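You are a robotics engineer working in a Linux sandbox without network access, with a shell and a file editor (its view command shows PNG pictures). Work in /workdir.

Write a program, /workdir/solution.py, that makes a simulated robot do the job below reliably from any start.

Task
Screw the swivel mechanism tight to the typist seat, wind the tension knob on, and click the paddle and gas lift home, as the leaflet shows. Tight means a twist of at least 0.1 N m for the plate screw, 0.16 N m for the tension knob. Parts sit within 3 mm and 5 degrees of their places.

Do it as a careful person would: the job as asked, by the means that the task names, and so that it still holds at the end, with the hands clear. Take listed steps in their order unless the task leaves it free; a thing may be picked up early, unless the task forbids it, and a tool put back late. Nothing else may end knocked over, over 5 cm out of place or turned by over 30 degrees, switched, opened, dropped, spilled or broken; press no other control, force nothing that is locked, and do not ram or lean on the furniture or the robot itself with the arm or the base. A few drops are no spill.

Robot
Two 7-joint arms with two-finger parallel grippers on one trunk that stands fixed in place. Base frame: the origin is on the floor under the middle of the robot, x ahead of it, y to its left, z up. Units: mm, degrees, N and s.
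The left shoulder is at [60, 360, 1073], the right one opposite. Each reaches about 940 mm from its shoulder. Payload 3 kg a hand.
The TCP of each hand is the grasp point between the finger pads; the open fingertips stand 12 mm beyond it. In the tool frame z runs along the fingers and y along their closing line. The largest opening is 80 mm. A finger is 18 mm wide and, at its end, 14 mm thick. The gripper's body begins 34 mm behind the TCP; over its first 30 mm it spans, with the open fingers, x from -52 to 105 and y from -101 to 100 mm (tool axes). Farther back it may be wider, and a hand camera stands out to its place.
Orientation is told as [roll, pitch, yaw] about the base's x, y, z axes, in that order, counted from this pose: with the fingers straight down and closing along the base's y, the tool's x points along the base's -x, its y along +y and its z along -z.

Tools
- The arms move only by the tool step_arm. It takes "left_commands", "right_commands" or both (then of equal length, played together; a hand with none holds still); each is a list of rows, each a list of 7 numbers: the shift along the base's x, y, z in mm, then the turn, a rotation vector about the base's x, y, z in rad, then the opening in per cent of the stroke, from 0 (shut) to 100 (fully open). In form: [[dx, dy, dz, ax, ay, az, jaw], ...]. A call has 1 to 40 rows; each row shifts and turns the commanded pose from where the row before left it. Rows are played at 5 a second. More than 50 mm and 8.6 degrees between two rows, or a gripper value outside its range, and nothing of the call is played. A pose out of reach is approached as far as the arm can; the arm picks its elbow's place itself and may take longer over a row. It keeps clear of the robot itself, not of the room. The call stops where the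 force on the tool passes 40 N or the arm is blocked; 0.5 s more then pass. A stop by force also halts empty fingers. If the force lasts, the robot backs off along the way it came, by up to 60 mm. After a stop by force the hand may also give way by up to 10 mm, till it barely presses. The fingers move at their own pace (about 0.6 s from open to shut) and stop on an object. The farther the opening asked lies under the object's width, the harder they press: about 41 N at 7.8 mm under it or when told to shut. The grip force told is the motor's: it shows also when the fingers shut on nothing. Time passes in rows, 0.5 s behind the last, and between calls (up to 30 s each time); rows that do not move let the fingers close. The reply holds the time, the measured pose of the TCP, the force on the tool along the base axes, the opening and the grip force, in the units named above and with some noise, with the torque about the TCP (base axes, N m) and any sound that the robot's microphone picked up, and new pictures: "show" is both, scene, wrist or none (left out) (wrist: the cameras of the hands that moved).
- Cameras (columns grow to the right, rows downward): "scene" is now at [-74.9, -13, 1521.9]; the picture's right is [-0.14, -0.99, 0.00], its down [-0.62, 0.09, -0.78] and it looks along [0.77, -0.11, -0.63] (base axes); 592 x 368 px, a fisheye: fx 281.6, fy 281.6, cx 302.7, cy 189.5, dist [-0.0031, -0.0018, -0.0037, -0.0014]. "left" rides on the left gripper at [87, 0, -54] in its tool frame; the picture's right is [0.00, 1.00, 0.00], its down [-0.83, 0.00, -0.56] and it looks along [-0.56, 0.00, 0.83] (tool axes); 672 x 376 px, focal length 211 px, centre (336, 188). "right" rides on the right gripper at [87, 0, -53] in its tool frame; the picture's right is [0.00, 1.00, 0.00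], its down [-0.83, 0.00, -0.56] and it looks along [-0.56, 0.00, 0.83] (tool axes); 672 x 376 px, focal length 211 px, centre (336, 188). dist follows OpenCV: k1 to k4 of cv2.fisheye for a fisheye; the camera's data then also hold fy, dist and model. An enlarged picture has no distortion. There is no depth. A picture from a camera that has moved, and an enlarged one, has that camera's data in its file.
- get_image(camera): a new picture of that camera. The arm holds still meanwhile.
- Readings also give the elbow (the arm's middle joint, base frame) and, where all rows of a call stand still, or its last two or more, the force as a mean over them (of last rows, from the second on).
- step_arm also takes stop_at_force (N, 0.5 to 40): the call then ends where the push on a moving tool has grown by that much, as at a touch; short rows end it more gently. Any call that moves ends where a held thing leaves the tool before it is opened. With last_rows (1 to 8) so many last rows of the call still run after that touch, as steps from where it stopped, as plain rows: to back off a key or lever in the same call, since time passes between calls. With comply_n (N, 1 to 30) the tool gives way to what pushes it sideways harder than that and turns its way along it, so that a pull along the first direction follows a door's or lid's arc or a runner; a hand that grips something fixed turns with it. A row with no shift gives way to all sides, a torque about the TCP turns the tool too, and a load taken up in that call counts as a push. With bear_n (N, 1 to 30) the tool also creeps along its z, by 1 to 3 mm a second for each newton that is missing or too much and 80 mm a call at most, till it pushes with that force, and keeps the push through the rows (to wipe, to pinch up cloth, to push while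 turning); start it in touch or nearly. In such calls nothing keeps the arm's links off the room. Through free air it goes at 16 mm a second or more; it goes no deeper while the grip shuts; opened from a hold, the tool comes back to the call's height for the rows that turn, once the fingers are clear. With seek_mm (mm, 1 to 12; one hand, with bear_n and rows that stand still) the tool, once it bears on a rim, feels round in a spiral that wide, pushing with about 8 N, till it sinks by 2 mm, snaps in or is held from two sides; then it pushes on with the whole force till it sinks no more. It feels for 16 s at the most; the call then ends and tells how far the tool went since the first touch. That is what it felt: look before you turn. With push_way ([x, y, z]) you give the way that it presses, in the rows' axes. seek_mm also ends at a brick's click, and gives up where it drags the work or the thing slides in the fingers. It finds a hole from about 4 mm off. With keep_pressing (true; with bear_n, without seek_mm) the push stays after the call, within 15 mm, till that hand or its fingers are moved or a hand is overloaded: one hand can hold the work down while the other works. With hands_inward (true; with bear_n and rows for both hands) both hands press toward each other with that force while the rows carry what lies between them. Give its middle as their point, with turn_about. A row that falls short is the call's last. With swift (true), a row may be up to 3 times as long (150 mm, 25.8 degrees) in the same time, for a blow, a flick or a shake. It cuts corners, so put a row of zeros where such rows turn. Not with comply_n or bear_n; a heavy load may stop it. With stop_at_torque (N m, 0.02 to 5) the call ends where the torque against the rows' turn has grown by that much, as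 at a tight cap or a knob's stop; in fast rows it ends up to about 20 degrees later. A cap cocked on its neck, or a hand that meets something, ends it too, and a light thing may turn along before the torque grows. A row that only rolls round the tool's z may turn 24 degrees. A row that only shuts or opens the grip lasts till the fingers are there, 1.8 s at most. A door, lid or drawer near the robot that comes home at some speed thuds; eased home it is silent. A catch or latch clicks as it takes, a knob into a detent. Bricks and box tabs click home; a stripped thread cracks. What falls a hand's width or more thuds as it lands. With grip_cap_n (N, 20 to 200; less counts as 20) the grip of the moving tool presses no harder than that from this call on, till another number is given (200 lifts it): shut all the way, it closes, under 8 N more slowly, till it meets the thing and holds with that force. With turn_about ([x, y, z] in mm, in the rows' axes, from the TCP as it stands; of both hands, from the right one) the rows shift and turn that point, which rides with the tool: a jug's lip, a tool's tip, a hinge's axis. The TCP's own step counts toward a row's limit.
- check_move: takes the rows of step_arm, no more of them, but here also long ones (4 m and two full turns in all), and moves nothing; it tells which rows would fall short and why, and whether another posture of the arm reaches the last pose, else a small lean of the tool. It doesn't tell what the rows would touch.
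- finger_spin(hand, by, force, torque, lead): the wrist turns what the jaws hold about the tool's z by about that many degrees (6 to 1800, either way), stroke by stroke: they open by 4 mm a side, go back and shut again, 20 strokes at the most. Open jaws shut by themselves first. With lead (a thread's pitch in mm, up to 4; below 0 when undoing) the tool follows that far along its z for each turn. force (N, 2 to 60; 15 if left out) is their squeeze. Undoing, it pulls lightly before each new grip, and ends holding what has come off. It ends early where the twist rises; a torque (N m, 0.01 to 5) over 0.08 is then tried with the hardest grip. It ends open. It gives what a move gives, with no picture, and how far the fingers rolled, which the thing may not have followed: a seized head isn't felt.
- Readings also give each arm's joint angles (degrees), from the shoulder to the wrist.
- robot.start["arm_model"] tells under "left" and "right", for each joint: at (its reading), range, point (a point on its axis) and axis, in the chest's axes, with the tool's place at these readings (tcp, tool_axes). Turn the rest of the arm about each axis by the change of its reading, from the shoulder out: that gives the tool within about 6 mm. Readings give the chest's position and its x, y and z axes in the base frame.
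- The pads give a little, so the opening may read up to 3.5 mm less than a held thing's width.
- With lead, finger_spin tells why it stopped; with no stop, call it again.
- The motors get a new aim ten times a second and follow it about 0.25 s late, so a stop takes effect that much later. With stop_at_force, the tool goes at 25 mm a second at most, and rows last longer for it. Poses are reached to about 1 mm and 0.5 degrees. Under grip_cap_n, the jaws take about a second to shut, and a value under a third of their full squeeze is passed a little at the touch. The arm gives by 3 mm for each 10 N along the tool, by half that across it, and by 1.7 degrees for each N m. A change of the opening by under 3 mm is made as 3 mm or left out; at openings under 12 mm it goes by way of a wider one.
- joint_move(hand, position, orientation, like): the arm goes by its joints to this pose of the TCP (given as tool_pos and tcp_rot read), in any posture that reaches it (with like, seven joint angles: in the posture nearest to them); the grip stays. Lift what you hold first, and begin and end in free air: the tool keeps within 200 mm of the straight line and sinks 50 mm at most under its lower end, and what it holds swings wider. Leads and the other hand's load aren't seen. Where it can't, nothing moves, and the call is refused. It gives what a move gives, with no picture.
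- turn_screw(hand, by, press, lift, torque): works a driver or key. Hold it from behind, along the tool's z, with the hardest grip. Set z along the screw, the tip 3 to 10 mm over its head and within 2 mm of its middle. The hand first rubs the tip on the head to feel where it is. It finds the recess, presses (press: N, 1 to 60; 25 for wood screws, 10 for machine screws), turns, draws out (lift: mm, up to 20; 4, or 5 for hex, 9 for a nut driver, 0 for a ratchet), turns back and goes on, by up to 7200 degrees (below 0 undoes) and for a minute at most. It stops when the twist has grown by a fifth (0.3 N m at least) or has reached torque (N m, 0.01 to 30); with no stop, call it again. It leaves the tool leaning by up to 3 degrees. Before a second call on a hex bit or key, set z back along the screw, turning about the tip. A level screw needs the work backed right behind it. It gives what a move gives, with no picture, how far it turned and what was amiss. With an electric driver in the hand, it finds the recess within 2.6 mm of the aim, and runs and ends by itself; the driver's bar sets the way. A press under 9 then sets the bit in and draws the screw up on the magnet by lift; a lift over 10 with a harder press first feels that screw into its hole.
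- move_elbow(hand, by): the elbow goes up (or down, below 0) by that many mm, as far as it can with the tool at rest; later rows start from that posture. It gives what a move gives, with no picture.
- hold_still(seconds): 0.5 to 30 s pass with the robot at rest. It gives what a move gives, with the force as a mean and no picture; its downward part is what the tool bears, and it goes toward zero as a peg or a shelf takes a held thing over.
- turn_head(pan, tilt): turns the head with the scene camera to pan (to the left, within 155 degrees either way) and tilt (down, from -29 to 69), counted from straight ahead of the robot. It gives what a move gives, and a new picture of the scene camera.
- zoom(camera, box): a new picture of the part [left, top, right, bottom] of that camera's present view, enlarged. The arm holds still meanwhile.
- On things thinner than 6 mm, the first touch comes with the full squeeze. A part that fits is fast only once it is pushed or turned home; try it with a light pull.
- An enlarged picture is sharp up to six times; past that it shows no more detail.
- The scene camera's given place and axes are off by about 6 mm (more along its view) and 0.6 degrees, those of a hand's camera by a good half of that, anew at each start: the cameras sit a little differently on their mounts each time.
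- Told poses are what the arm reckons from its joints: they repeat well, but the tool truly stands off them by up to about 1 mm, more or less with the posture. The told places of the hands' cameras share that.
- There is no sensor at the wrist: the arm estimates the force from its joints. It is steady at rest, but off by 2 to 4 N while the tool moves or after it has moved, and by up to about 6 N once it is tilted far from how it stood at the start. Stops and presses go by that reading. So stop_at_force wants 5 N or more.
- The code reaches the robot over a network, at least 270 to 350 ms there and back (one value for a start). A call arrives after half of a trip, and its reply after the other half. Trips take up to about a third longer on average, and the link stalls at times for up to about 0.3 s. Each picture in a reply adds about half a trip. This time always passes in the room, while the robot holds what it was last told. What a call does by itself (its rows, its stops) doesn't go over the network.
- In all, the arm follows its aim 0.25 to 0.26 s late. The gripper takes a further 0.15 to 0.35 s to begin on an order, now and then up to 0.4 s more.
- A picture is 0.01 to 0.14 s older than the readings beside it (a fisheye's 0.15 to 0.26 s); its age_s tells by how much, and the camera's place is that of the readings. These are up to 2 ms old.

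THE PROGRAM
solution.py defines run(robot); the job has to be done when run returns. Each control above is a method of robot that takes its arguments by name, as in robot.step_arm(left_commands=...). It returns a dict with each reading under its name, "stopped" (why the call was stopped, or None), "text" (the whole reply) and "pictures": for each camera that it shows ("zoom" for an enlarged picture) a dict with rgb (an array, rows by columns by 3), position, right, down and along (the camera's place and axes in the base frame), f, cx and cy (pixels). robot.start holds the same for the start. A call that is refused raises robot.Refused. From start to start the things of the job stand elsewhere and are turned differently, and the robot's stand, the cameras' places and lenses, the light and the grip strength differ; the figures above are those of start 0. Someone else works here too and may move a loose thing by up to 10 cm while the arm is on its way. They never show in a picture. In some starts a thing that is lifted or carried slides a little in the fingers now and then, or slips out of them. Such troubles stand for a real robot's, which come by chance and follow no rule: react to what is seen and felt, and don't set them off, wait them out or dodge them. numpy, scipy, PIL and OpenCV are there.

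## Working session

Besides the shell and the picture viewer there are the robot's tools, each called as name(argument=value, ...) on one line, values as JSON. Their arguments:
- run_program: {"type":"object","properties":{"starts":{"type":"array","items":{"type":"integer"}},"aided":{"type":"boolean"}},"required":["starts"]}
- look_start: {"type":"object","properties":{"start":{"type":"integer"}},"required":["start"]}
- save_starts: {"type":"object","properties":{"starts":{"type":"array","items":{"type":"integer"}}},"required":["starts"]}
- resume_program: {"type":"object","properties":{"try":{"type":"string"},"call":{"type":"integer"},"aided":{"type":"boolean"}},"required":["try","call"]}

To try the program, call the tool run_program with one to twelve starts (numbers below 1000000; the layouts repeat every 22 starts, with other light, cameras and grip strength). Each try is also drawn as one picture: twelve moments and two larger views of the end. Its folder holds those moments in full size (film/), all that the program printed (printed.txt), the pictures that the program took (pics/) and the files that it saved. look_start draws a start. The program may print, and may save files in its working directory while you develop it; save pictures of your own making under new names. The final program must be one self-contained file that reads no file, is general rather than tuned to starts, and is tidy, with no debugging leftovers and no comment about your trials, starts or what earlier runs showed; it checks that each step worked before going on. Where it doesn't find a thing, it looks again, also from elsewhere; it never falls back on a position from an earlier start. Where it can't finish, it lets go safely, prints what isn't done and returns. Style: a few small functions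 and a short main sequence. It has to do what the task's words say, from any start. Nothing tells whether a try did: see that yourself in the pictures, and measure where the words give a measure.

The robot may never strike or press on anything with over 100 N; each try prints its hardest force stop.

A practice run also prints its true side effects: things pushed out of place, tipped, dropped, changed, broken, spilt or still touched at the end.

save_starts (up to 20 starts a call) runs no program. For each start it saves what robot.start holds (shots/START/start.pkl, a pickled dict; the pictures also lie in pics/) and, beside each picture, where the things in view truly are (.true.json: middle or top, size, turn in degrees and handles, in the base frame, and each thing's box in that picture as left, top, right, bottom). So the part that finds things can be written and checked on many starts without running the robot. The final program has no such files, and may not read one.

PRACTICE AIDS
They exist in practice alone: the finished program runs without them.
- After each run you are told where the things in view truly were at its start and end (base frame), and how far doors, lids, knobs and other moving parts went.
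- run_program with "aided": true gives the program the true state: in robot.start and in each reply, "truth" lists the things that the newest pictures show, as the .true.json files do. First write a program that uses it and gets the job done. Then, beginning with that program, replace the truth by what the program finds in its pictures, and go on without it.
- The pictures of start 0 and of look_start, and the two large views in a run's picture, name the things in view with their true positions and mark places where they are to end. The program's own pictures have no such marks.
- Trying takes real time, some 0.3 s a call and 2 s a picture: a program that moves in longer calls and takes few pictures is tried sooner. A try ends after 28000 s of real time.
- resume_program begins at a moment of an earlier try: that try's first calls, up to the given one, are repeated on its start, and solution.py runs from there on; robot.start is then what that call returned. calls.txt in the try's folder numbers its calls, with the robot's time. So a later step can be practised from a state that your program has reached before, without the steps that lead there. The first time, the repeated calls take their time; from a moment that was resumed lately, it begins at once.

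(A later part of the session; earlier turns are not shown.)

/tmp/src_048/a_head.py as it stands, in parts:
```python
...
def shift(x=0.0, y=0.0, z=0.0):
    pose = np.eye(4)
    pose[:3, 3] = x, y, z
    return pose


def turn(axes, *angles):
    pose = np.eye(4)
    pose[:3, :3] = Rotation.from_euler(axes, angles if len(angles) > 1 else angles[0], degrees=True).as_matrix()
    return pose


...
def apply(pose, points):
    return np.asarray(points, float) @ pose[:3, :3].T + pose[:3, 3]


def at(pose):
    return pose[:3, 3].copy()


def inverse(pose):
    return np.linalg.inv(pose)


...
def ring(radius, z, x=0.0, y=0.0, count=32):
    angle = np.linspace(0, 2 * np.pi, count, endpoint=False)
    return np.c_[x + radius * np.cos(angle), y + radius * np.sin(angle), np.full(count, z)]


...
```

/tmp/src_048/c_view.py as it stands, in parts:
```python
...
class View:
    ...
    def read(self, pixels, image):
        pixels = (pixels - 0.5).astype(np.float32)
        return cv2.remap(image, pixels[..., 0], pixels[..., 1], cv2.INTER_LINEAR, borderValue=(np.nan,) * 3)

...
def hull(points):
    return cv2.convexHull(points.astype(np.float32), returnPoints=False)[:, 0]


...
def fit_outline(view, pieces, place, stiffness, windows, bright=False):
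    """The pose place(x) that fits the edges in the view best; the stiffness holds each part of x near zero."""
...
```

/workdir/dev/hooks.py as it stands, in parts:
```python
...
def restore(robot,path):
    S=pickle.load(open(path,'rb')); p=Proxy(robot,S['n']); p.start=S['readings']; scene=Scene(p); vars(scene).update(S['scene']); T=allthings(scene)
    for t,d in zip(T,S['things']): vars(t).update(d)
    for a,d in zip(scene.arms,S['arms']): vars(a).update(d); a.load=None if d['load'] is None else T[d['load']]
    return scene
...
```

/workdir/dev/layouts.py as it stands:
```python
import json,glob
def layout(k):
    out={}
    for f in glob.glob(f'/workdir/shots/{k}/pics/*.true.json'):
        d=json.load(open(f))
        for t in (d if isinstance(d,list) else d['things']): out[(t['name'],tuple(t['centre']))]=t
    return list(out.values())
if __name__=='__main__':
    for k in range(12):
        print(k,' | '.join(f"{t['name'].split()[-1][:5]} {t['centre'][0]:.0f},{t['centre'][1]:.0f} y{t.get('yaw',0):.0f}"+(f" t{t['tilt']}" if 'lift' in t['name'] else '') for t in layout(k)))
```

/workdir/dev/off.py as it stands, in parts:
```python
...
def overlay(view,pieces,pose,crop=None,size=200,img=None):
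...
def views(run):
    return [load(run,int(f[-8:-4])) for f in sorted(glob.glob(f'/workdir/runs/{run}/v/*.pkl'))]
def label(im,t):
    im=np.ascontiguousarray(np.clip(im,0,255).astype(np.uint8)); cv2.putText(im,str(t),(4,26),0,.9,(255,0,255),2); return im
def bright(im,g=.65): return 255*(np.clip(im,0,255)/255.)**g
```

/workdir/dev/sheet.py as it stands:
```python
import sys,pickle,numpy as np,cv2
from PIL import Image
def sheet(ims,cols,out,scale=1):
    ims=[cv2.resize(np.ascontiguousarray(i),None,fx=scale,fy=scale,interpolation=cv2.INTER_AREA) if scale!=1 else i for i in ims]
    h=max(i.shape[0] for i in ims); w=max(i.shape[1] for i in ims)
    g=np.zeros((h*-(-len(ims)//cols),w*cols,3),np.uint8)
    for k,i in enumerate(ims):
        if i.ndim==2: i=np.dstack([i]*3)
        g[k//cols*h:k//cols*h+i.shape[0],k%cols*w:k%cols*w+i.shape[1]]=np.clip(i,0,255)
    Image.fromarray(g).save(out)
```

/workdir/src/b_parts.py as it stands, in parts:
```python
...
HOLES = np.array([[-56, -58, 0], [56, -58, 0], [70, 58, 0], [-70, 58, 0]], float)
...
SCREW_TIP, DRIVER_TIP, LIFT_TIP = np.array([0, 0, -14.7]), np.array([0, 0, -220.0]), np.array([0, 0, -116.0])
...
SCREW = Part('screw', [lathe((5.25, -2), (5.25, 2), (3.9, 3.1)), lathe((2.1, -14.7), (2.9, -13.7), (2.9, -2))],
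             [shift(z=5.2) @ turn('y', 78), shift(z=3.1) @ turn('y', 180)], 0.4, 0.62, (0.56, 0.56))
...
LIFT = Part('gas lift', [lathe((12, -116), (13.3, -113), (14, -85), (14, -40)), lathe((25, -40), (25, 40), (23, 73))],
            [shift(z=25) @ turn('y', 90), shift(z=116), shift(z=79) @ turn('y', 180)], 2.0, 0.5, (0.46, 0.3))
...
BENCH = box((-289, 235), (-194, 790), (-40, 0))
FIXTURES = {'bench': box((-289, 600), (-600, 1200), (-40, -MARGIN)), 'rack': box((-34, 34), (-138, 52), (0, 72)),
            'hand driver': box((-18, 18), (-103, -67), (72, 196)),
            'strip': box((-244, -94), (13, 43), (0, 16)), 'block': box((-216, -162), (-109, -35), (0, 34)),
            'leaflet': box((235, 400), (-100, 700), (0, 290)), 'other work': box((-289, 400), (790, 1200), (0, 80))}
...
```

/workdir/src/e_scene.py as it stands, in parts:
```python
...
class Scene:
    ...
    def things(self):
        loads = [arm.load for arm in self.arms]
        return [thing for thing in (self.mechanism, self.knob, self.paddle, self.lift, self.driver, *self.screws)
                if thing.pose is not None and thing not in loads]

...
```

View /workdir/runs/050_start12/film.png

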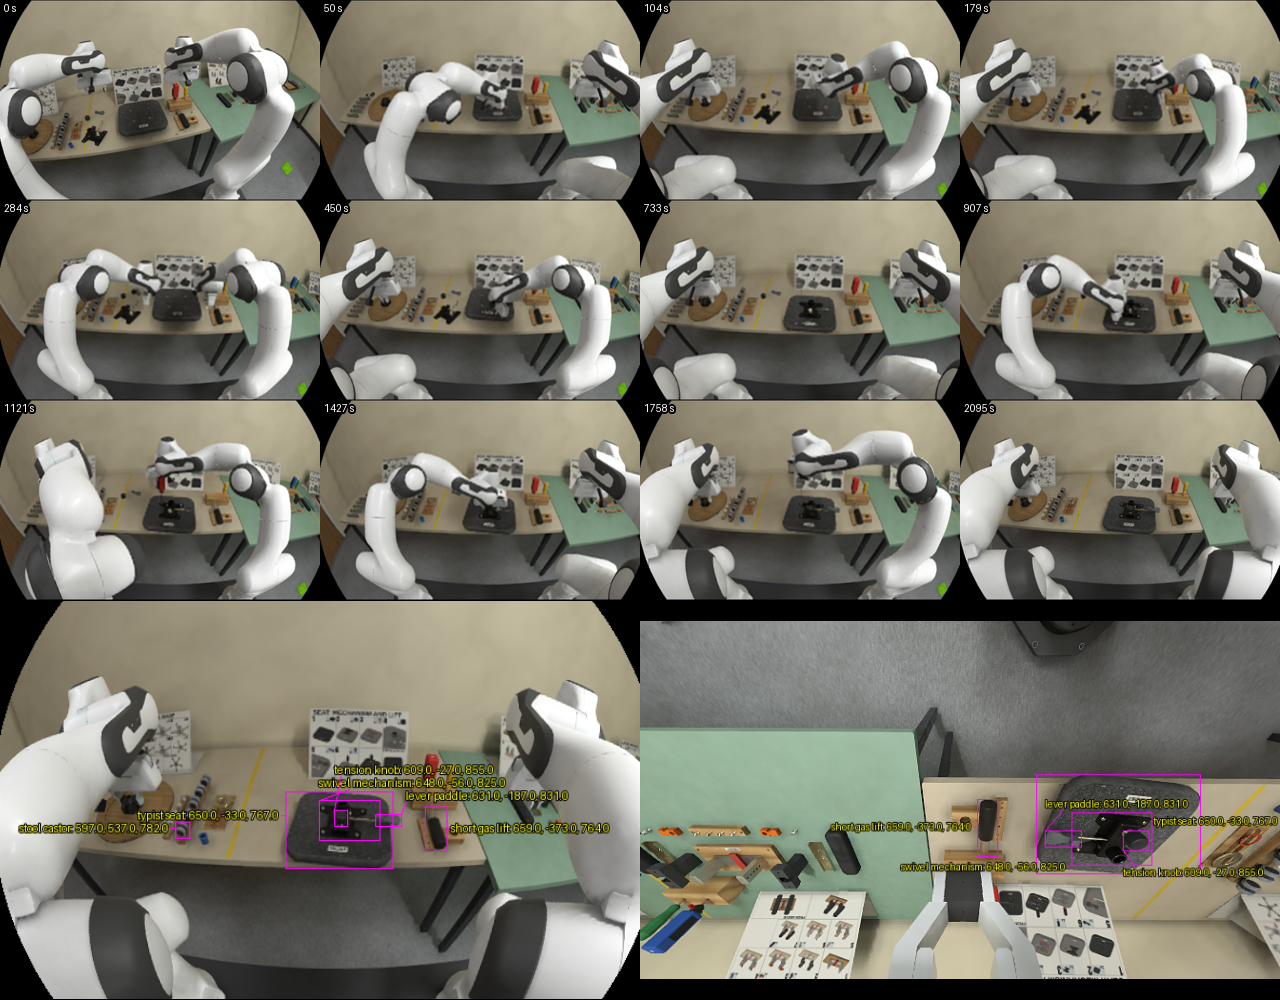

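```bash
cd /workdir && cat dev/fake.py && cat dev/x14.py && ls runs/050_start12 | head -30; cp -r src /tmp/src_050
```

```text
# kinematic stand-in for planning tests: perception is replaced by the stored poses
exec(open('/workdir/dev/off.py').read())
import time
class Fake:
    Refused=type('Refused',(Exception,),{})
    def __init__(s,readings): s.start=dict(readings); s.r=dict(readings); s.n=0; s.rows=0; s.worst=-999; s.truth=[]
    def joint_move(s,**k): s.r[k["hand"]+"_joint angles"]=[0]*7; return dict(s.r,stopped=None,text="")
    def check_move(s,**k): return dict(text='every row is in reach')
    def step_arm(s,**k):
        s.n+=1
        for side in('left','right'):
            rows=k.get(side+'_commands') or []
            assert len(rows)<=40
            for r in rows:
                assert length(r[:3])<=50.01 and length(r[3:6])<=np.radians(8.6),r
                s.r[side+'_tool_pos']=np.add(s.r[side+'_tool_pos'],r[:3])
                s.r[side+'_tcp_rot']=(Rotation.from_rotvec(r[3:6])*Rotation.from_euler('xyz',s.r[side+'_tcp_rot'],degrees=True)).as_euler('xyz',degrees=True)
                s.r[side+'_gripper_width']=r[6]*.8; s.rows+=1
        return dict(s.r,stopped=None,text='')
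def take(scene,arm,thing,grip):
    arm.opening=grip.opening
    travel(scene, arm, backed(thing.pose @ grip.pose))
    arm.feel(thing.pose@grip.pose,step=4); arm.grip(np.mean(grip.widths))
    arm.load,arm.held=thing,inverse(grip.pose); LOG.append(f'{arm.side[0]}:{thing.part.name.split()[-1]}({grip.cost:.0f})')
def find(scene,arm,thing): look(scene,arm,scene.floor(arm,at(thing.pose)),15+1.25*extent(thing.part))
def find_seat(scene,arm): look(scene,arm,at(scene.seat),110)
Arm.shoot=lambda s,p,h:None
LOG=[]
h=open('/workdir/dev/hooks.py').read()
exec(h[h.index('def allthings'):h.index('def wrapf')].replace("p=Proxy(robot,S['n']); p.start=S['readings']","p=Fake(S['readings'])"))
def why(scene,arm,pose,opening,*but):
    names=[n for n in FIXTURES]+['seat']+[t.part.name for t in scene.things() for _ in t.solids()]
    out=[(round(room([s],arm,pose,opening),1),n) for s,n in zip(scene.solids(),names)]
    return sorted(out)[:3],round(arm.overreach(pose)),round(arm.split(pose)[1])
from layouts import layout
def make(k,rng):
    S=pickle.load(open(f'/workdir/shots/{k}/start.pkl','rb')); scene=Scene(Fake(S)); T={}
    for t in layout(k): T.setdefault(t['name'],[]).append(t)
    g=lambda n:T[n][0]; c=lambda n:g(n)['centre'][:2]
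    scene.seat=level(*c('typist seat'),795,g('typist seat')['yaw'])
    scene.station=shift(*c('electric cross screwdriver'),740); scene.driver.pose=scene.station@DRIVER.rests[0]
    scene.mechanism.pose=level(*c('swivel mechanism'),740,g('swivel mechanism')['yaw'])@shift(-24)
    scene.knob.pose=shift(*c('tension knob'),740)
    scene.paddle.pose=level(*c('lever paddle'),740,g('lever paddle')['yaw']-90)@shift(0,-29)
    l=g('short gas lift'); scene.lift.pose=level(*l['centre'][:2],740,l['yaw']+(0 if k==0 else 81 if k==5 else rng.uniform(0,360)))@LIFT.rests[0 if l['tilt']>45 else 1]@shift(z=19*(l['tilt']>45))
    scene.screws=[Thing(SCREW,level(*t['centre'][:2],740,rng.uniform(0,360))@shift(5.7)@SCREW.rests[0]) for t in T['plate screw']]
    for a in scene.arms: a.move(a.home)
    return scene
def why2(scene,arm,pose,opening,but=()):
    names=[n for n in FIXTURES]+['seat']+[t.part.name for t in scene.things() if t not in but for _ in t.solids()]
    P=np.vstack([HAND,fingers(opening)]); out=[]
    for s,n in zip(scene.solids(*but),names):
        g=gap([s],apply(pose,P)); out.append((round(float(g.min()),1),n,P[g.argmin()].round().astype(int).tolist()))
    return [o for o in sorted(out) if o[0]<5]

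_draw=draw_seat
def draw_seat(scene,hands,way): LOG.append(f'seat{way[:2].round()}'); _draw(scene,hands,way)
_drag=drag
def drag(scene,arm,thing):
    f=Arm.feel; Arm.feel=lambda s,goal,**k:(f(s,goal,**k),True)[1]
    try: r=_drag(scene,arm,thing)
    finally: Arm.feel=f
    LOG.append(f'drag {thing.part.name} {r}'); return r
exec(open('/workdir/dev/fake.py').read())
Arm.bear=lambda s,*a,**k:None
def mate(arm,hand,*a): arm.move(shift(z=-20)@hand)
def close_on(arm,thing,grip):
    arm.feel(thing.pose@grip.pose,step=4); arm.grip(np.mean(grip.widths)); arm.load,arm.held=thing,inverse(grip.pose); LOG.append(f'drag({grip.cost:.0f})')
def test(name,f):
    LOG.clear(); t0=time.time()
    try: f(); r='ok'
    except Trouble as e: r=e
    print(name,r,LOG,round(time.time()-t0))
for k in (0,6,7,11,9):
    run=f'044_start{k}'
    cks=[c for c in('place_mechanism','lay_screws','survey') if glob.glob(f'/workdir/runs/{run}/ck_{c}.pkl')]
    scene=restore(None,f'/workdir/runs/{run}/ck_{cks[0]}.pkl'); scene.retrying=False
    if k==7: test('seat7',lambda:bring_seat_near(scene)); scene.mechanism.pose=scene.seat
    for s in scene.screws: s.pose=None
    test(k,lambda:sink_lift(scene,apply(scene.mechanism.pose,SOCKET)))
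scene=restore(None,'/workdir/runs/044_start9/ck_wind_knob.pkl'); tab = scene.mechanism.pose @ shift(*TAB)
test('paddle9',lambda:fetch(scene,scene.paddle,[(tab @ turn('z', -90), 0)], side_grips))
scene=restore(None,'/workdir/runs/044_start8/ck_survey.pkl')
test('screws8',lambda:lay_screws(scene)); test('seat8',lambda:bring_seat_near(scene))
calls.txt
ck_bring_seat_near.pkl
ck_drive_screws.pkl
ck_fit_paddle.pkl
ck_lay_screws.pkl
ck_place_mechanism.pkl
ck_set_screws.pkl
ck_survey.pkl
ck_wind_knob.pkl
film
film.png
pics
printed.txt
solution.py
v
```

```bash
cd /workdir && cat dev/off.py; cat > dev/plan.py <<'EOF'
exec(open('/workdir/dev/fake.py').read())
from PIL import ImageDraw
def plan(scene,title='',s=0.45,extra=()):
    W,H=int(1250*s),int(620*s); im=Image.new('RGB',(W,H),'white'); d=ImageDraw.Draw(im)
    def px(p): p=np.atleast_2d(p); return [(float((660-q[1])*s),float((1080-q[0])*s)) for q in p]
    def poly(P,fill,outline=None): P=np.asarray(P); d.polygon(px(P[hull(P[:,:2])]),fill=fill,outline=outline)
    poly(apply(scene.station,BENCH),(235,225,200))
    for n,f in FIXTURES.items():
        if n!='bench': poly(apply(scene.station,f),(220,170,100))
    poly(apply(scene.seat,np.vstack([ring(60,0,x,y) for x in(-115,115) for y in(-102,102)])),(150,150,150))
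    for h in apply(scene.seat,HOLES): u=px(h)[0]; d.ellipse([u[0]-2,u[1]-2,u[0]+2,u[1]+2],fill='yellow')
    for t in scene.things():
        for p in t.part.pieces: poly(apply(t.pose,p),{'screw':'blue','driver':'red','gas lift':(0,90,0)}.get(t.part.name,'black'),'blue' if t.part is SCREW else None)
    for P in extra: poly(P,None,'magenta')
    d.text((3,3),title,fill='red'); return im
def grid(ims,cols,name='/workdir/my/a.png'):
    W,H=ims[0].size; out=Image.new('RGB',(W*cols,H*((len(ims)+cols-1)//cols)),'white')
    for i,im in enumerate(ims): out.paste(im,(i%cols*W,i//cols*H))
    out.save(name)
def surveyed(k): return restore(None,f'/workdir/runs/048_start{k+22}/ck_survey.pkl' if k<12 else f'/workdir/runs/050_start{k}/ck_survey.pkl')
EOF
cat > dev/y1.py <<'EOF'
exec(open('/workdir/dev/plan.py').read())
grid([plan(surveyed(k),str(k),0.42) for k in range(12,22)],3)
grid([plan(surveyed(k),str(k),0.42) for k in range(0,12)],3,'/workdir/my/b.png')
EOF
python3 dev/y1.py
```

```text
# offline helpers: loads the sources
import sys,glob,pickle; sys.path.insert(0,'/workdir/dev')
for f in sorted(glob.glob('/workdir/src/*.py')): exec(compile(open(f).read(),f,'exec'))
from sheet import sheet
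np.set_printoptions(precision=2, suppress=True, linewidth=200)
def unlog(e):
    v=View.__new__(View); v.rgb=e['rgb'].astype(np.float32); v.f=e['f']; v.centre=e['centre']; v.told=e['told']; v.pose=e['pose']; return v
def overlay(view,pieces,pose,crop=None,size=200,img=None):
    im=(view.rgb if img is None else np.dstack([img]*3) if img.ndim==2 else img).clip(0,255).astype(np.uint8)
    u=view.project(apply(pose,outline(view,pieces,pose,3)[0]))
    if crop:
        c=view.project(at(pose)); s=size/(2*crop*view.f/length(at(pose)-at(view.pose)))
        im=cv2.warpAffine(im,np.array([[s,0,size/2-s*(c[0]-.5)],[0,s,size/2-s*(c[1]-.5)]]),(size,size),flags=cv2.INTER_CUBIC); u=(u-c)*s+size/2+.5
    else: im=im.copy()
    for p in u: cv2.circle(im,(int(p[0]),int(p[1])),0,(255,0,255),-1)
    return im
def load(run,n):
    e=pickle.load(open(glob.glob(f'/workdir/runs/{run}/v/{n:04d}.pkl')[0],'rb')); v=unlog(e); v.e=e; v.n=n; return v
def views(run):
    return [load(run,int(f[-8:-4])) for f in sorted(glob.glob(f'/workdir/runs/{run}/v/*.pkl'))]
def label(im,t):
    im=np.ascontiguousarray(np.clip(im,0,255).astype(np.uint8)); cv2.putText(im,str(t),(4,26),0,.9,(255,0,255),2); return im
def bright(im,g=.65): return 255*(np.clip(im,0,255)/255.)**gTraceback (most recent call last):
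  File "/workdir/dev/y1.py", line 2, in <module>
    grid([plan(surveyed(k),str(k),0.42) for k in range(12,22)],3)
          ~~~~^^^^^^^^^^^^^^^^^^^^^^^^^
  File "<string>", line 4, in plan
NameError: name 'Image' is not defined. Did you mean: 'mate'?
```

View /workdir/my/a.png

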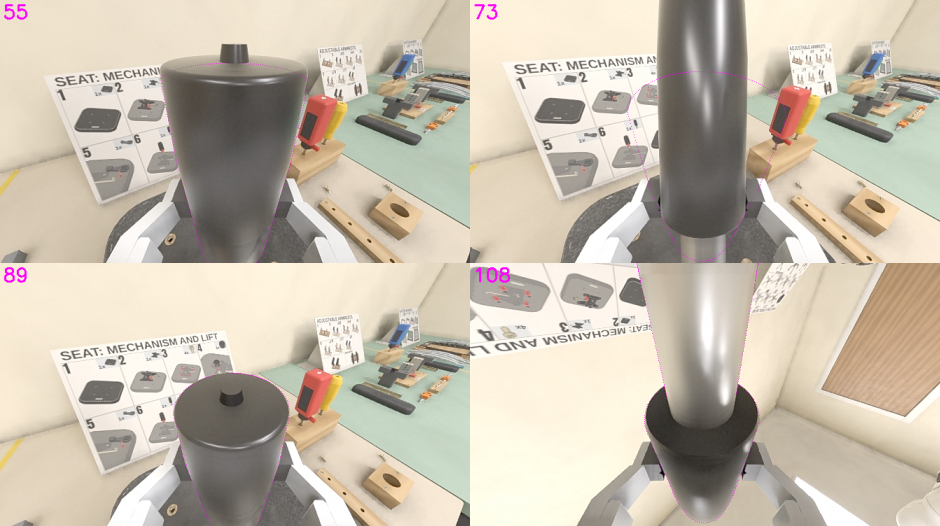

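View /workdir/my/b.png

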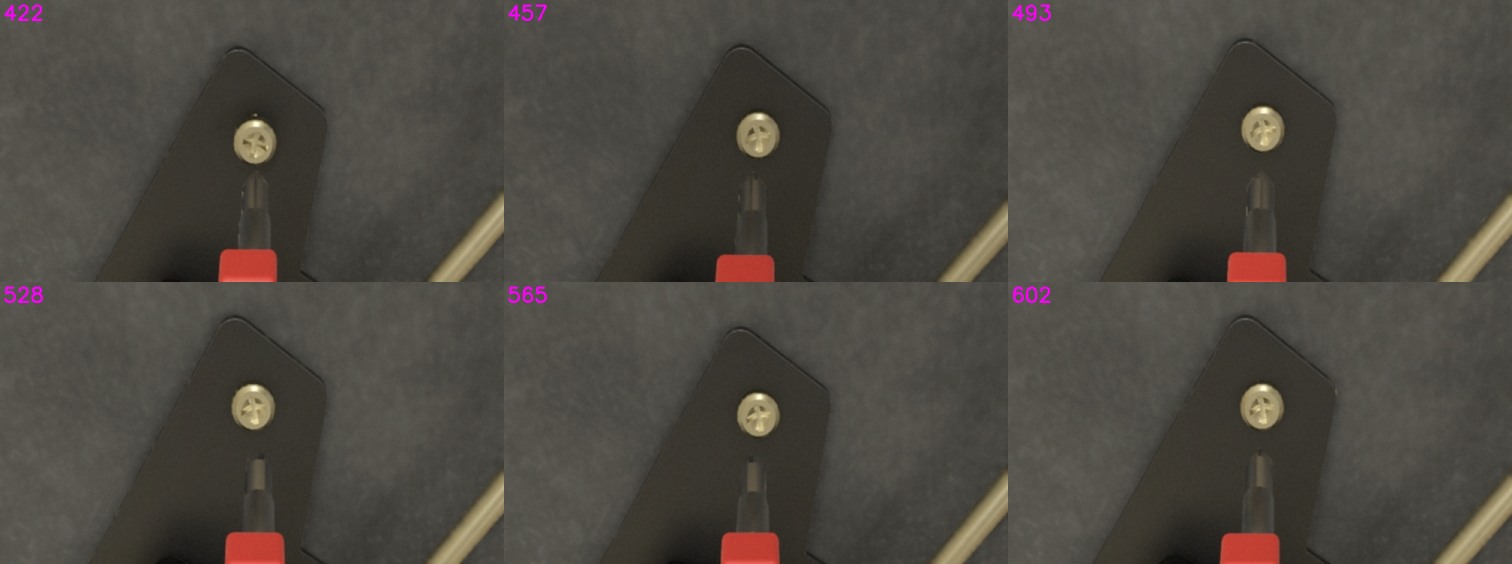

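```bash
cd /workdir && sed -i 's/from PIL import ImageDraw/from PIL import Image, ImageDraw/' dev/plan.py && python3 dev/y1.py && echo ok
```

```text
ok
```

View /workdir/my/a.png

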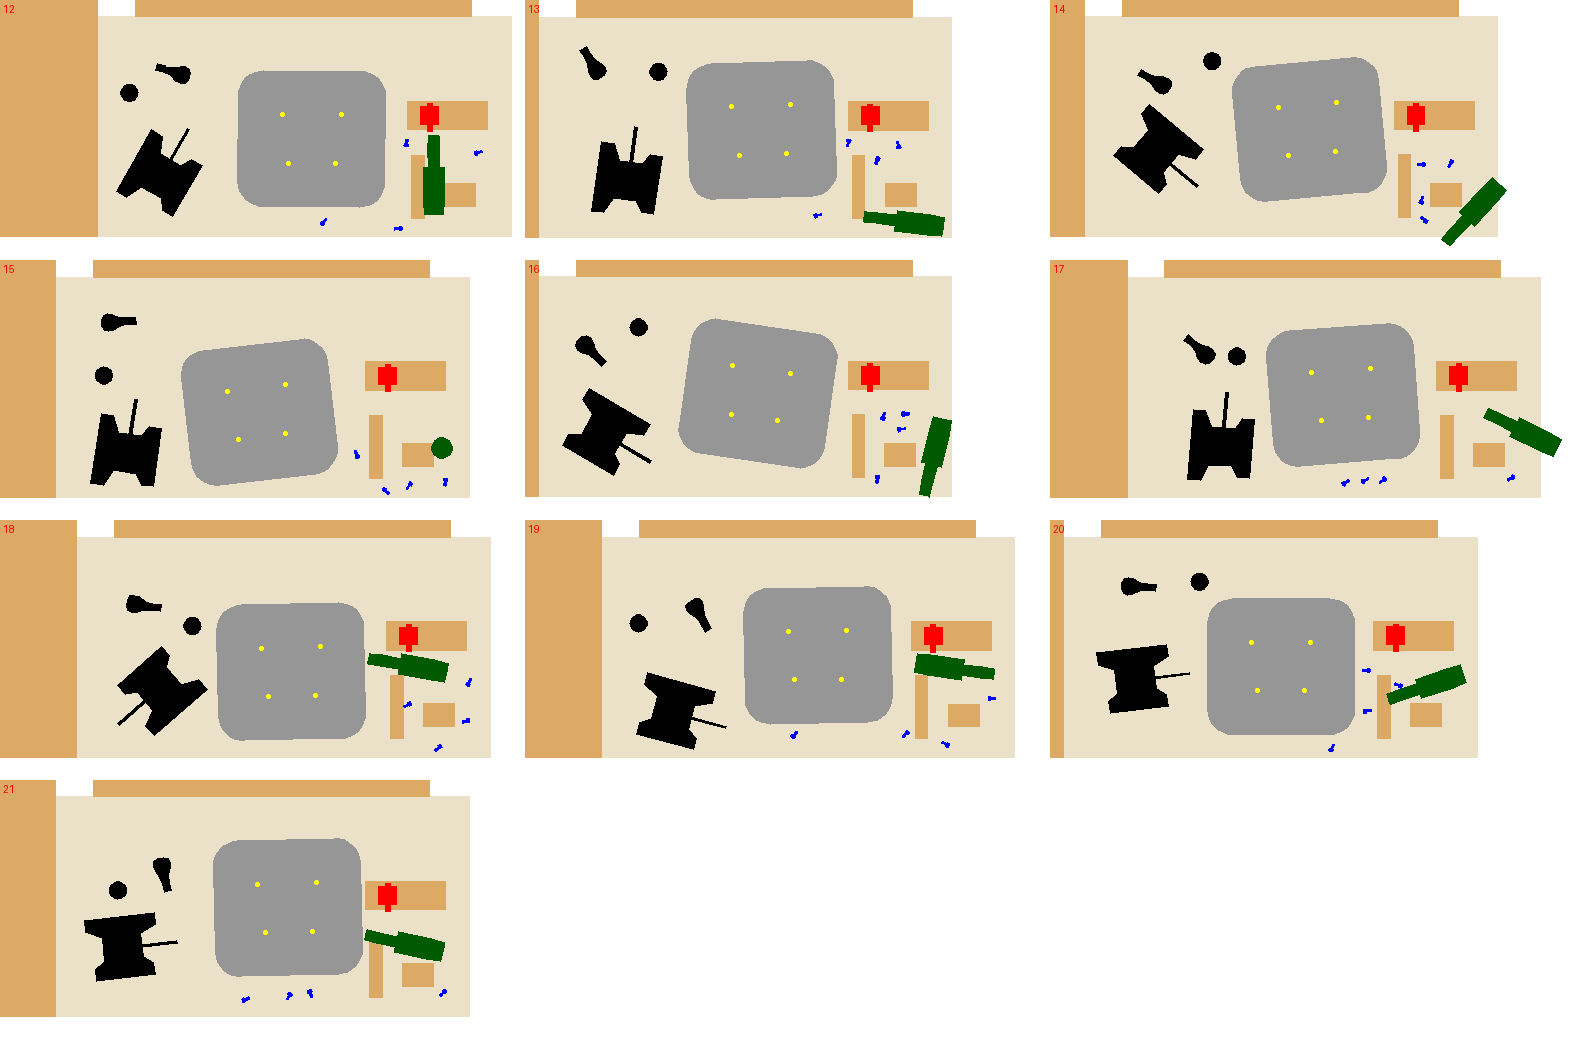

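View /workdir/my/b.png

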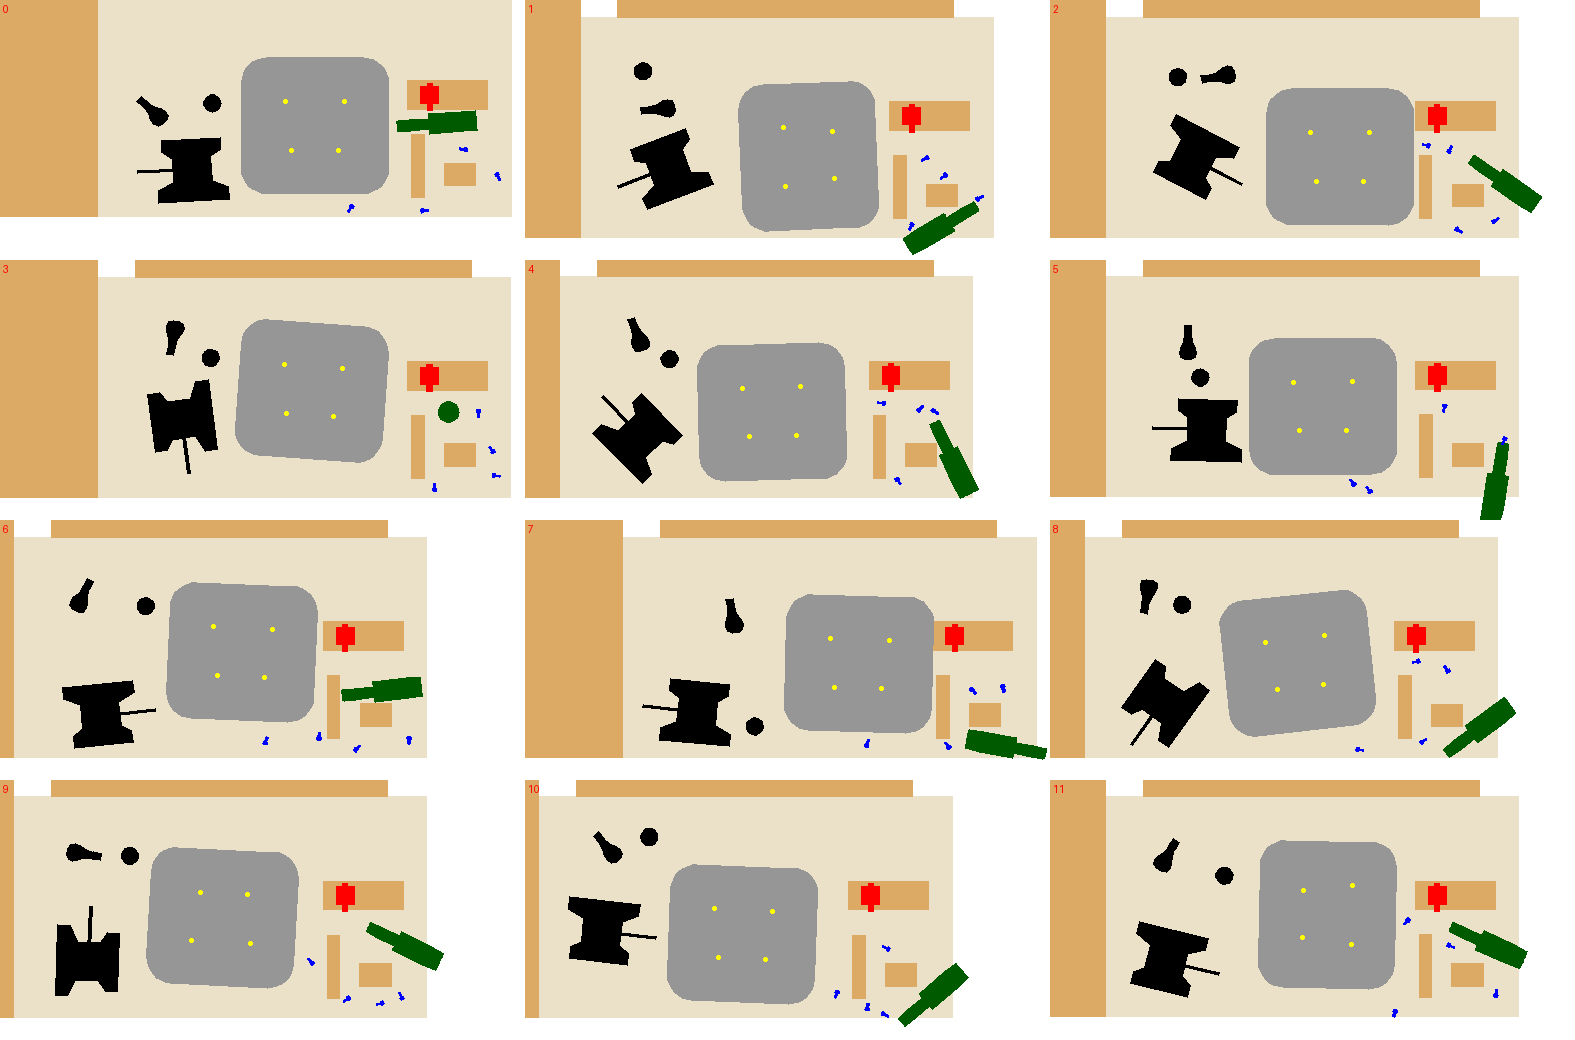

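```bash
cd /workdir/runs && for k in 12 13 15 16 17 19; do echo "== $k"; grep -nE "TROUBLE|^[a-z_]+: |stopped|heard: [^sc]|both" 050_start$k/printed.txt | grep -v "twist at the wrist\|it sank and\|no hand finds a way\|fetch < sink_lift < fit\|set_aside < slide\|no free place" | cut -c1-260; done
```

```text
== 12
26:   #107 step_arm > stopped in row 3 (right hand): the force on the tool passed its limit at 40 N (the readings are from after the stop); the commanded pose is now the measured one
27:  both stopped in row 3 (right hand): the force on the tool passed its limit at 40 N (the readings are from after the stop); the commanded pose is now the measured one [690.7 101.4 785.1] [1.1 3.9 1.7] [ 687.2 -260.   784.9] [0.4 0.2 0.7]
== 13
2:   #18 step_arm > stopped in row 10 (left hand): the force on the tool passed its limit at 40 N (the readings are from after the stop); the commanded pose is now the measured one
== 15
8:TROUBLE # 46 calibrate < survey
9:survey: the seat was not felt
18:TROUBLE # 94 calibrate < survey
19:survey: the seat was not felt
== 16
36:   #165 step_arm > stopped in row 8 (right hand): the force on the tool passed its limit at 40 N (the readings are from after the stop); the commanded pose is now the measured one
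37:  both stopped in row 8 (right hand): the force on the tool passed its limit at 40 N (the readings are from after the stop); the commanded pose is now the measured one [694.8 290.3 785. ] [-1.4 -1.3  0. ] [650.2 -67.4 785. ] [ 0.  -2.7  0.4]
39:   #175 step_arm > stopped in row 16 (right hand): the force on the tool passed its limit at 40 N (the readings are from after the stop); the commanded pose is now the measured one
40:  both stopped in row 16 (right hand): the force on the tool passed its limit at 40 N (the readings are from after the stop); the commanded pose is now the measured one [626.3 292.2 786.1] [-1.8 -1.4  2.8] [590.5 -66.9 786. ] [ 0.8 -2.4  0.8]
166:   #546 step_arm > stopped in row 12 (right hand): the force on the tool passed its limit at 40 N (the readings are from after the stop); the commanded pose is now the measured one
168:TROUBLE # 547 sink_lift < fit_lift
169:fit_lift: the gas lift went down beside its hole
181:TROUBLE # 583 mate < mate < sink_lift < fit_lift
182:fit_lift: the gas lift did not go into its place
189:fit_lift: the gas lift is no longer where it was
201:TROUBLE # 630 mate < mate < sink_lift < fit_lift
202:fit_lift: the gas lift did not go into its place
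214:TROUBLE # 665 mate < mate < sink_lift < fit_lift
215:fit_lift: the gas lift did not go into its place
== 17
== 19
```

```bash
cd /workdir && ls dev | tr '\n' ' '; cat dev/e21.py | head -70; cat dev/see.py; grep -h "CHECKPOINT" runs/050_start17/printed.txt
```

```text
build.sh cal1.py e1.py e10.py e11.py e12.py e13.py e14.py e15.py e16.py e17.py e18.py e19.py e2.py e20.py e21.py e3.py e4.py e5.py e6.py e7.py e8.py e9.py ed.py explib.py fake.py full.py grid.py hooks.py layouts.py lint.py m1.py m2.py m3.py off.py plan.py see.py sheet.py t1.py t2.py t3.py t4.py t5.py t6.py t7.py vis.py x1.py x10.py x11.py x12.py x13.py x14.py x2.py x20.py x21.py x22.py x23.py x24.py x25.py x26.py x27.py x28.py x29.py x3.py x30.py x31.py x4.py x5.py x6.py x7.py x8.py x9.py y1.py def lite(robot,side):
    scene=Scene(robot)
    for arm in scene.arms: arm.move(shift(z=max(arm.home[2, 3] - arm.aim[2, 3], 0)) @ arm.aim, arm.home)
    overview(scene); arm=getattr(scene,side); calibrate(scene,arm)
    T=robot.start['truth']; scene.robot.turn_head(pan=0,tilt=42); T=T+scene.robot.truth
    def g(n): return [t for t in T if t['name']==n][0]
    c=lambda n:g(n)['centre'][:2]
    scene.station=shift(*c('electric cross screwdriver'),arm.bench); scene.driver.pose=scene.station@DRIVER.rests[0]
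    scene.mechanism.pose=level(*c('swivel mechanism'),740,g('swivel mechanism')['yaw'])@shift(-24)
    scene.knob.pose=shift(*c('tension knob'),740)
    scene.paddle.pose=level(*c('lever paddle'),740,g('lever paddle')['yaw']-90)@shift(0,-29)
    return scene,arm
def safely(scene,f,*a):
    try: return f(*a)
    except Trouble as e:
        say('TROUBLE #',scene.robot.n,e,' < '.join(x.name for x in traceback.extract_tb(e.__traceback__)[::-1])); recover(scene)
def lifts(robot):
    scene,arm=lite(robot,'right'); lift=scene.lift
    search(scene, arm, [lift], apply(scene.station, [-170, -100, 0]), 300)
    search(scene, arm, scene.screws, apply(scene.station, [-225, 0, 0]), 450, [(0, 0)])
    def one(along,flip):
        find(scene,arm,lift)
        mouth=at(scene.seat)+[-40,0,85]
        def grips(t,floor):
            G=grips_across(t,(along,),50)
            return [g for g in G if (g.pose[2,0]>0)==flip]
        goal=pick(scene,arm,lift,turns_at(shift(*mouth-LIFT_TIP)),grips)
        if goal is None: return say('no grip',along,flip)
        for tag in ('level','upright'):
            if tag=='upright': travel(scene,arm,goal@inverse(arm.held))
            v=arm.shoot(at(arm.pose),400); p=arm.pose@arm.held
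            say(' INHAND',along,flip,tag,v.n,apply(p,[0,0,-18.5]),round(np.degrees(np.arccos(p[2,2]))),true(scene,'lift'),arm.readings['right_torque'])
        put(scene,arm,lift.pose)
    for a in ((0,True),(-24,True),(24,True),(0,False)): safely(scene,one,*a)
    for s in scene.screws[:3]:
        if s.pose is not None:
            def d():
                find(scene,arm,s); was=at(s.pose); r=drag(scene,arm,s); say(' DRAG',r,was,at(s.pose)-was); find(scene,arm,s); say('   moved',at(s.pose)-was)
            safely(scene,d)
def flips(robot):
    scene,arm=lite(robot,'left')
    for lean in (35,50):
        out=[]
        for over in range(0,16,2):
            p=hand_at((900,360,800),0,-lean); p=shift(over-arm.overreach(p))@p; p=shift(over-arm.overreach(p))@p
            out.append((over,arm.can_follow(way(scene,arm,arm.aim,backed(p))+[p])))
        say('REACH',lean,out)
    def peek(t,tag):
        for ang in ((0,0),(17,180)):
            v=look(scene,arm,scene.floor(arm,at(t.pose)),15+1.25*extent(t.part),*ang); say(' PEEK',tag,v.n,pp(t.pose),true(scene,t.part.name))
    knob,paddle=scene.knob,scene.paddle
    safely(scene,lambda:place_mechanism(scene))
    for t in (knob,paddle):
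        def d():
            find(scene,arm,t); was=at(t.pose); r=drag(scene,arm,t); say(' DRAG',r,was,at(t.pose)-was); find(scene,arm,t); say('   moved',at(t.pose)-was)
        safely(scene,d)
    def tumble(thing,rest,grips=grips_to_tumble):
        places = list(islice(resting_places(scene, arm, thing, rest=rest), 0, 2000, 11))
        put(scene, *fetch(scene, thing, places, grips))
    def k():
        for tag,rest in (('side',KNOB_ON_SIDE),('down',KNOB_UPSIDE_DOWN)):
            tumble(knob,rest); peek(knob,tag)
        turn_up(scene,knob); peek(knob,'up')
    safely(scene,k)
    def p():
        tumble(paddle,turn('x',-106)@shift(0,-72,-9),lambda t,f:[g._replace(pose=shift(z=11.5)@g.pose) for g in grips_to_tumble(t,f,(-45,-50,-55))])
        paddle.pose=level(*at(paddle.pose)[:2],arm.bench,yaw_of(paddle.pose)+180)@shift(y=-45)
        peek(paddle,'down'); find(scene,arm,paddle); peek(paddle,'down')
        if paddle.pose[2,2]>0: say('SLOT NOT SEEN'); return
        turn_up(scene,paddle); peek(paddle,'up')
exec(open('/workdir/dev/off.py').read())
run,cols,scale=sys.argv[1],int(sys.argv[2]),float(sys.argv[3])
V=[load(run,int(n)) for n in sys.argv[4:]] or views(run)
sheet([label(bright(v.rgb,.8),v.n) for v in V],cols,'/workdir/my/a.png',scale)
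CHECKPOINT survey call 75 clock 198.5
CHECKPOINT lay_screws call 167 clock 388.9
CHECKPOINT bring_seat_near call 191 clock 466.7
CHECKPOINT place_mechanism call 239 clock 564.3
CHECKPOINT set_screws call 343 clock 808.5
CHECKPOINT drive_screws call 431 clock 1029.6
CHECKPOINT wind_knob call 487 clock 1320.7
CHECKPOINT fit_paddle call 534 clock 1438.2
CHECKPOINT fit_lift call 568 clock 1523.1
```

```bash
cd /workdir/runs && sed -n 1,22p 050_start15/printed.txt | cut -c1-220; echo; sed -n 1,6p 050_start13/printed.txt | cut -c1-220;  sed -n 14,20p 050_start13/calls.txt | cut -c1-200; echo; sed -n 160,184p 050_start16/printed.txt | cut -c1-220
```

```text
overview [706.5  42.5 795. ] y-82.5 [ 796.4 -254.4  740. ]
   feel calibrate # 18 True [-1.  -0.8 15.4] [-1.9 -0.2  1.9]
calibrate left [ 0.  -2.7 -3.2] [-0.12, 0.04, 0.07] [716.6  43.7 795.1] y-83.5 []
 inspect 23 mechanism True [620.1 358.2 740.1] y-8.4 []
 inspect 27 paddle True [934.9 346.6 740.1] y4.4 []
 inspect 31 knob True [804.4 412.3 740.1] y0.0 []
   feel calibrate # 46 False [0.6 0.5 1.6] [-1.8  1.6  2.8]
TROUBLE # 46 calibrate < survey
survey: the seat was not felt
 RECOVERED # 48
overview [705.  44. 795.] y-84.0 [ 796.4 -254.4  740. ]
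   feel calibrate # 66 True [-0.3  0.5 15.6] [-1.7 -0.1  1.7]
calibrate left [ 0.1 -2.4 -3.4] [-0.11, 0.06, 0.01] [716.4  43.7 795.3] y-83.4 []
 inspect 71 mechanism True [619.6 357.5 740.3] y-8.4 []
 inspect 75 paddle True [934.8 346.6 740.3] y4.6 []
 inspect 79 knob True [804.  411.9 740.3] y0.0 []
   feel calibrate # 94 False [-0.9 -0.4  0.9] [-1.9  0.4  4.3]
TROUBLE # 94 calibrate < survey
survey: the seat was not felt
 RECOVERED # 96
overview [706.5  44.  795. ] y-84.0 [ 796.4 -254.4  740. ]
   feel calibrate # 114 True [-0.9  0.5 15. ] [-0.1  0.3  3. ]

overview [786.  92. 795.] y-88.5 [ 829.1 -169.3  740. ]
   #18 step_arm > stopped in row 10 (left hand): the force on the tool passed its limit at 40 N (the readings are from after the stop); the commanded pose is now the measured one
   feel calibrate # 18 True [ 0.   0.8 16.3] [ 1.3 -0.6  1.9]
calibrate left [ 0.9 -0.9 -3.4] [0.08, -0.11, 0.16] [770.   96.9 794.6] y-88.3 []
 inspect 23 mechanism True [649.4 416.5 739.6] y-8.6 []
 inspect 27 paddle True [956.4 516.6 739.6] y122.1 []
14 37.0 s zoom
15 41.9 s step_arm
16 42.2 s zoom
17 47.6 s step_arm
18 50.3 s step_arm
19 51.3 s step_arm
20 56.1 s step_arm

 inspect 531 mechanism True [653.5  86.  795.3] y-95.1 []
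seat right [653.6  85.4 795.3] y-95.0 []
 inspect 533 gas lift True [ 630.8 -317.   765.3] y-13.4 []
 take right gas lift [ 627.1 -317.6  765.3] y-10.9 lean [0. 0.] cost 10.0 w 47.9 # 540
   feel mate # 545 False [-0.2 -0.5 -0.9] [  2.4  -5.4 -10.6]
  mate gas lift # 545 [ -0.2  -0.5 -18.9]
   #546 step_arm > stopped in row 12 (right hand): the force on the tool passed its limit at 40 N (the readings are from after the stop); the commanded pose is now the measured one
   bear sink_lift 10 [675.5  81.3 923.3] [ 2.6 -6.2 -7.6]
TROUBLE # 547 sink_lift < fit_lift
fit_lift: the gas lift went down beside its hole
 RECOVERED # 557
 inspect 559 mechanism True [653.7  86.3 795.3] y-95.0 []
seat right [653.7  85.8 795.3] y-95.0 []
 inspect 561 gas lift True [ 633.1 -318.   765.3] y-11.7 []
 take right gas lift [ 631.9 -319.   765.3] y-8.6 lean [ 0. -0.] cost 14.3 w 47.3 # 568
   feel mate # 579 True [ 0.1  0.  17.8] [ 2.5 -5.9 -7.2]
   #580 step_arm > right hand out of reach, approached as far as the arm can: row 8 (row 8: joint 5 at its end (1 is at the shoulder); short by 0.0 mm and 0.0 degrees) | the right tool went since the first touch: [5.9, -
   bear mate 8 [681.6  74.7 996.7] [ 0.8 -2.9 -2.8]
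   #582 step_arm > the right tool went since the first touch: [-0.3, -6.1, -0.1]
   bear mate 8 [681.3  67.3 996.5] [ 4.1 -5.  -1.7]
  mate gas lift # 583 [  4.8 -11.3  -0.3]
TROUBLE # 583 mate < mate < sink_lift < fit_lift
fit_lift: the gas lift did not go into its place
 RECOVERED # 594
 inspect 596 mechanism True [653.6  86.2 795.3] y-95.1 []
```

```bash
cd /workdir && cat > dev/y2.py <<'EOF'
exec(open('/workdir/dev/off.py').read())
ims=[]
for v in views('050_start16'):
    if v.n>530 and 'check_hold' in v.e['by']:
        hand,held=v.e['tcp'],v.e['held']
        def place(x): return hand @ shift(z=x[2]) @ turn('y', x[0]) @ held @ shift(z=x[1])
        seen = fit_outline(v, LIFT.pieces, place, [0.02, 0.1, 0.1], (6, 6, 3, 3, 1.5, 1))
        d=inverse(hand@held)@seen
        print(v.n,at(d),np.degrees(d[:2,2]),'tip shift',apply(seen,LIFT_TIP)-apply(hand@held,LIFT_TIP),'grip',at(inverse(held)))
        ims.append(label(overlay(v,LIFT.pieces,seen),v.n))
for v in views('050_start16'):
    if v.n in(598,603,609,642): ims.append(label(bright(v.rgb),v.n))
sheet(ims,3,'/workdir/my/a.png',0.7)
EOF
python3 dev/y2.py
```

```text
542 [3.3  0.   1.35] [2.03 0.  ] tip shift [-0.58 -0.57  1.42] grip [ 0. -0. 26.]
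570 [ 4.03 -0.    1.25] [-5.03 -0.  ] tip shift [10.08 10.01  1.69] grip [-5. -0. 26.]
618 [1.45 0.2  3.82] [0.65 0.09] tip shift [0.08 0.12 3.82] grip [ 0.  0. 16.]
652 [2.57 0.36 2.35] [6.61 0.93] tip shift [-6.63 -8.67  3.14] grip [0. 0. 6.]
687 [ 4.24  0.6  -3.49] [-6.08 -0.85] tip shift [10.12 13.29 -2.88] grip [0. 0. 6.]
```

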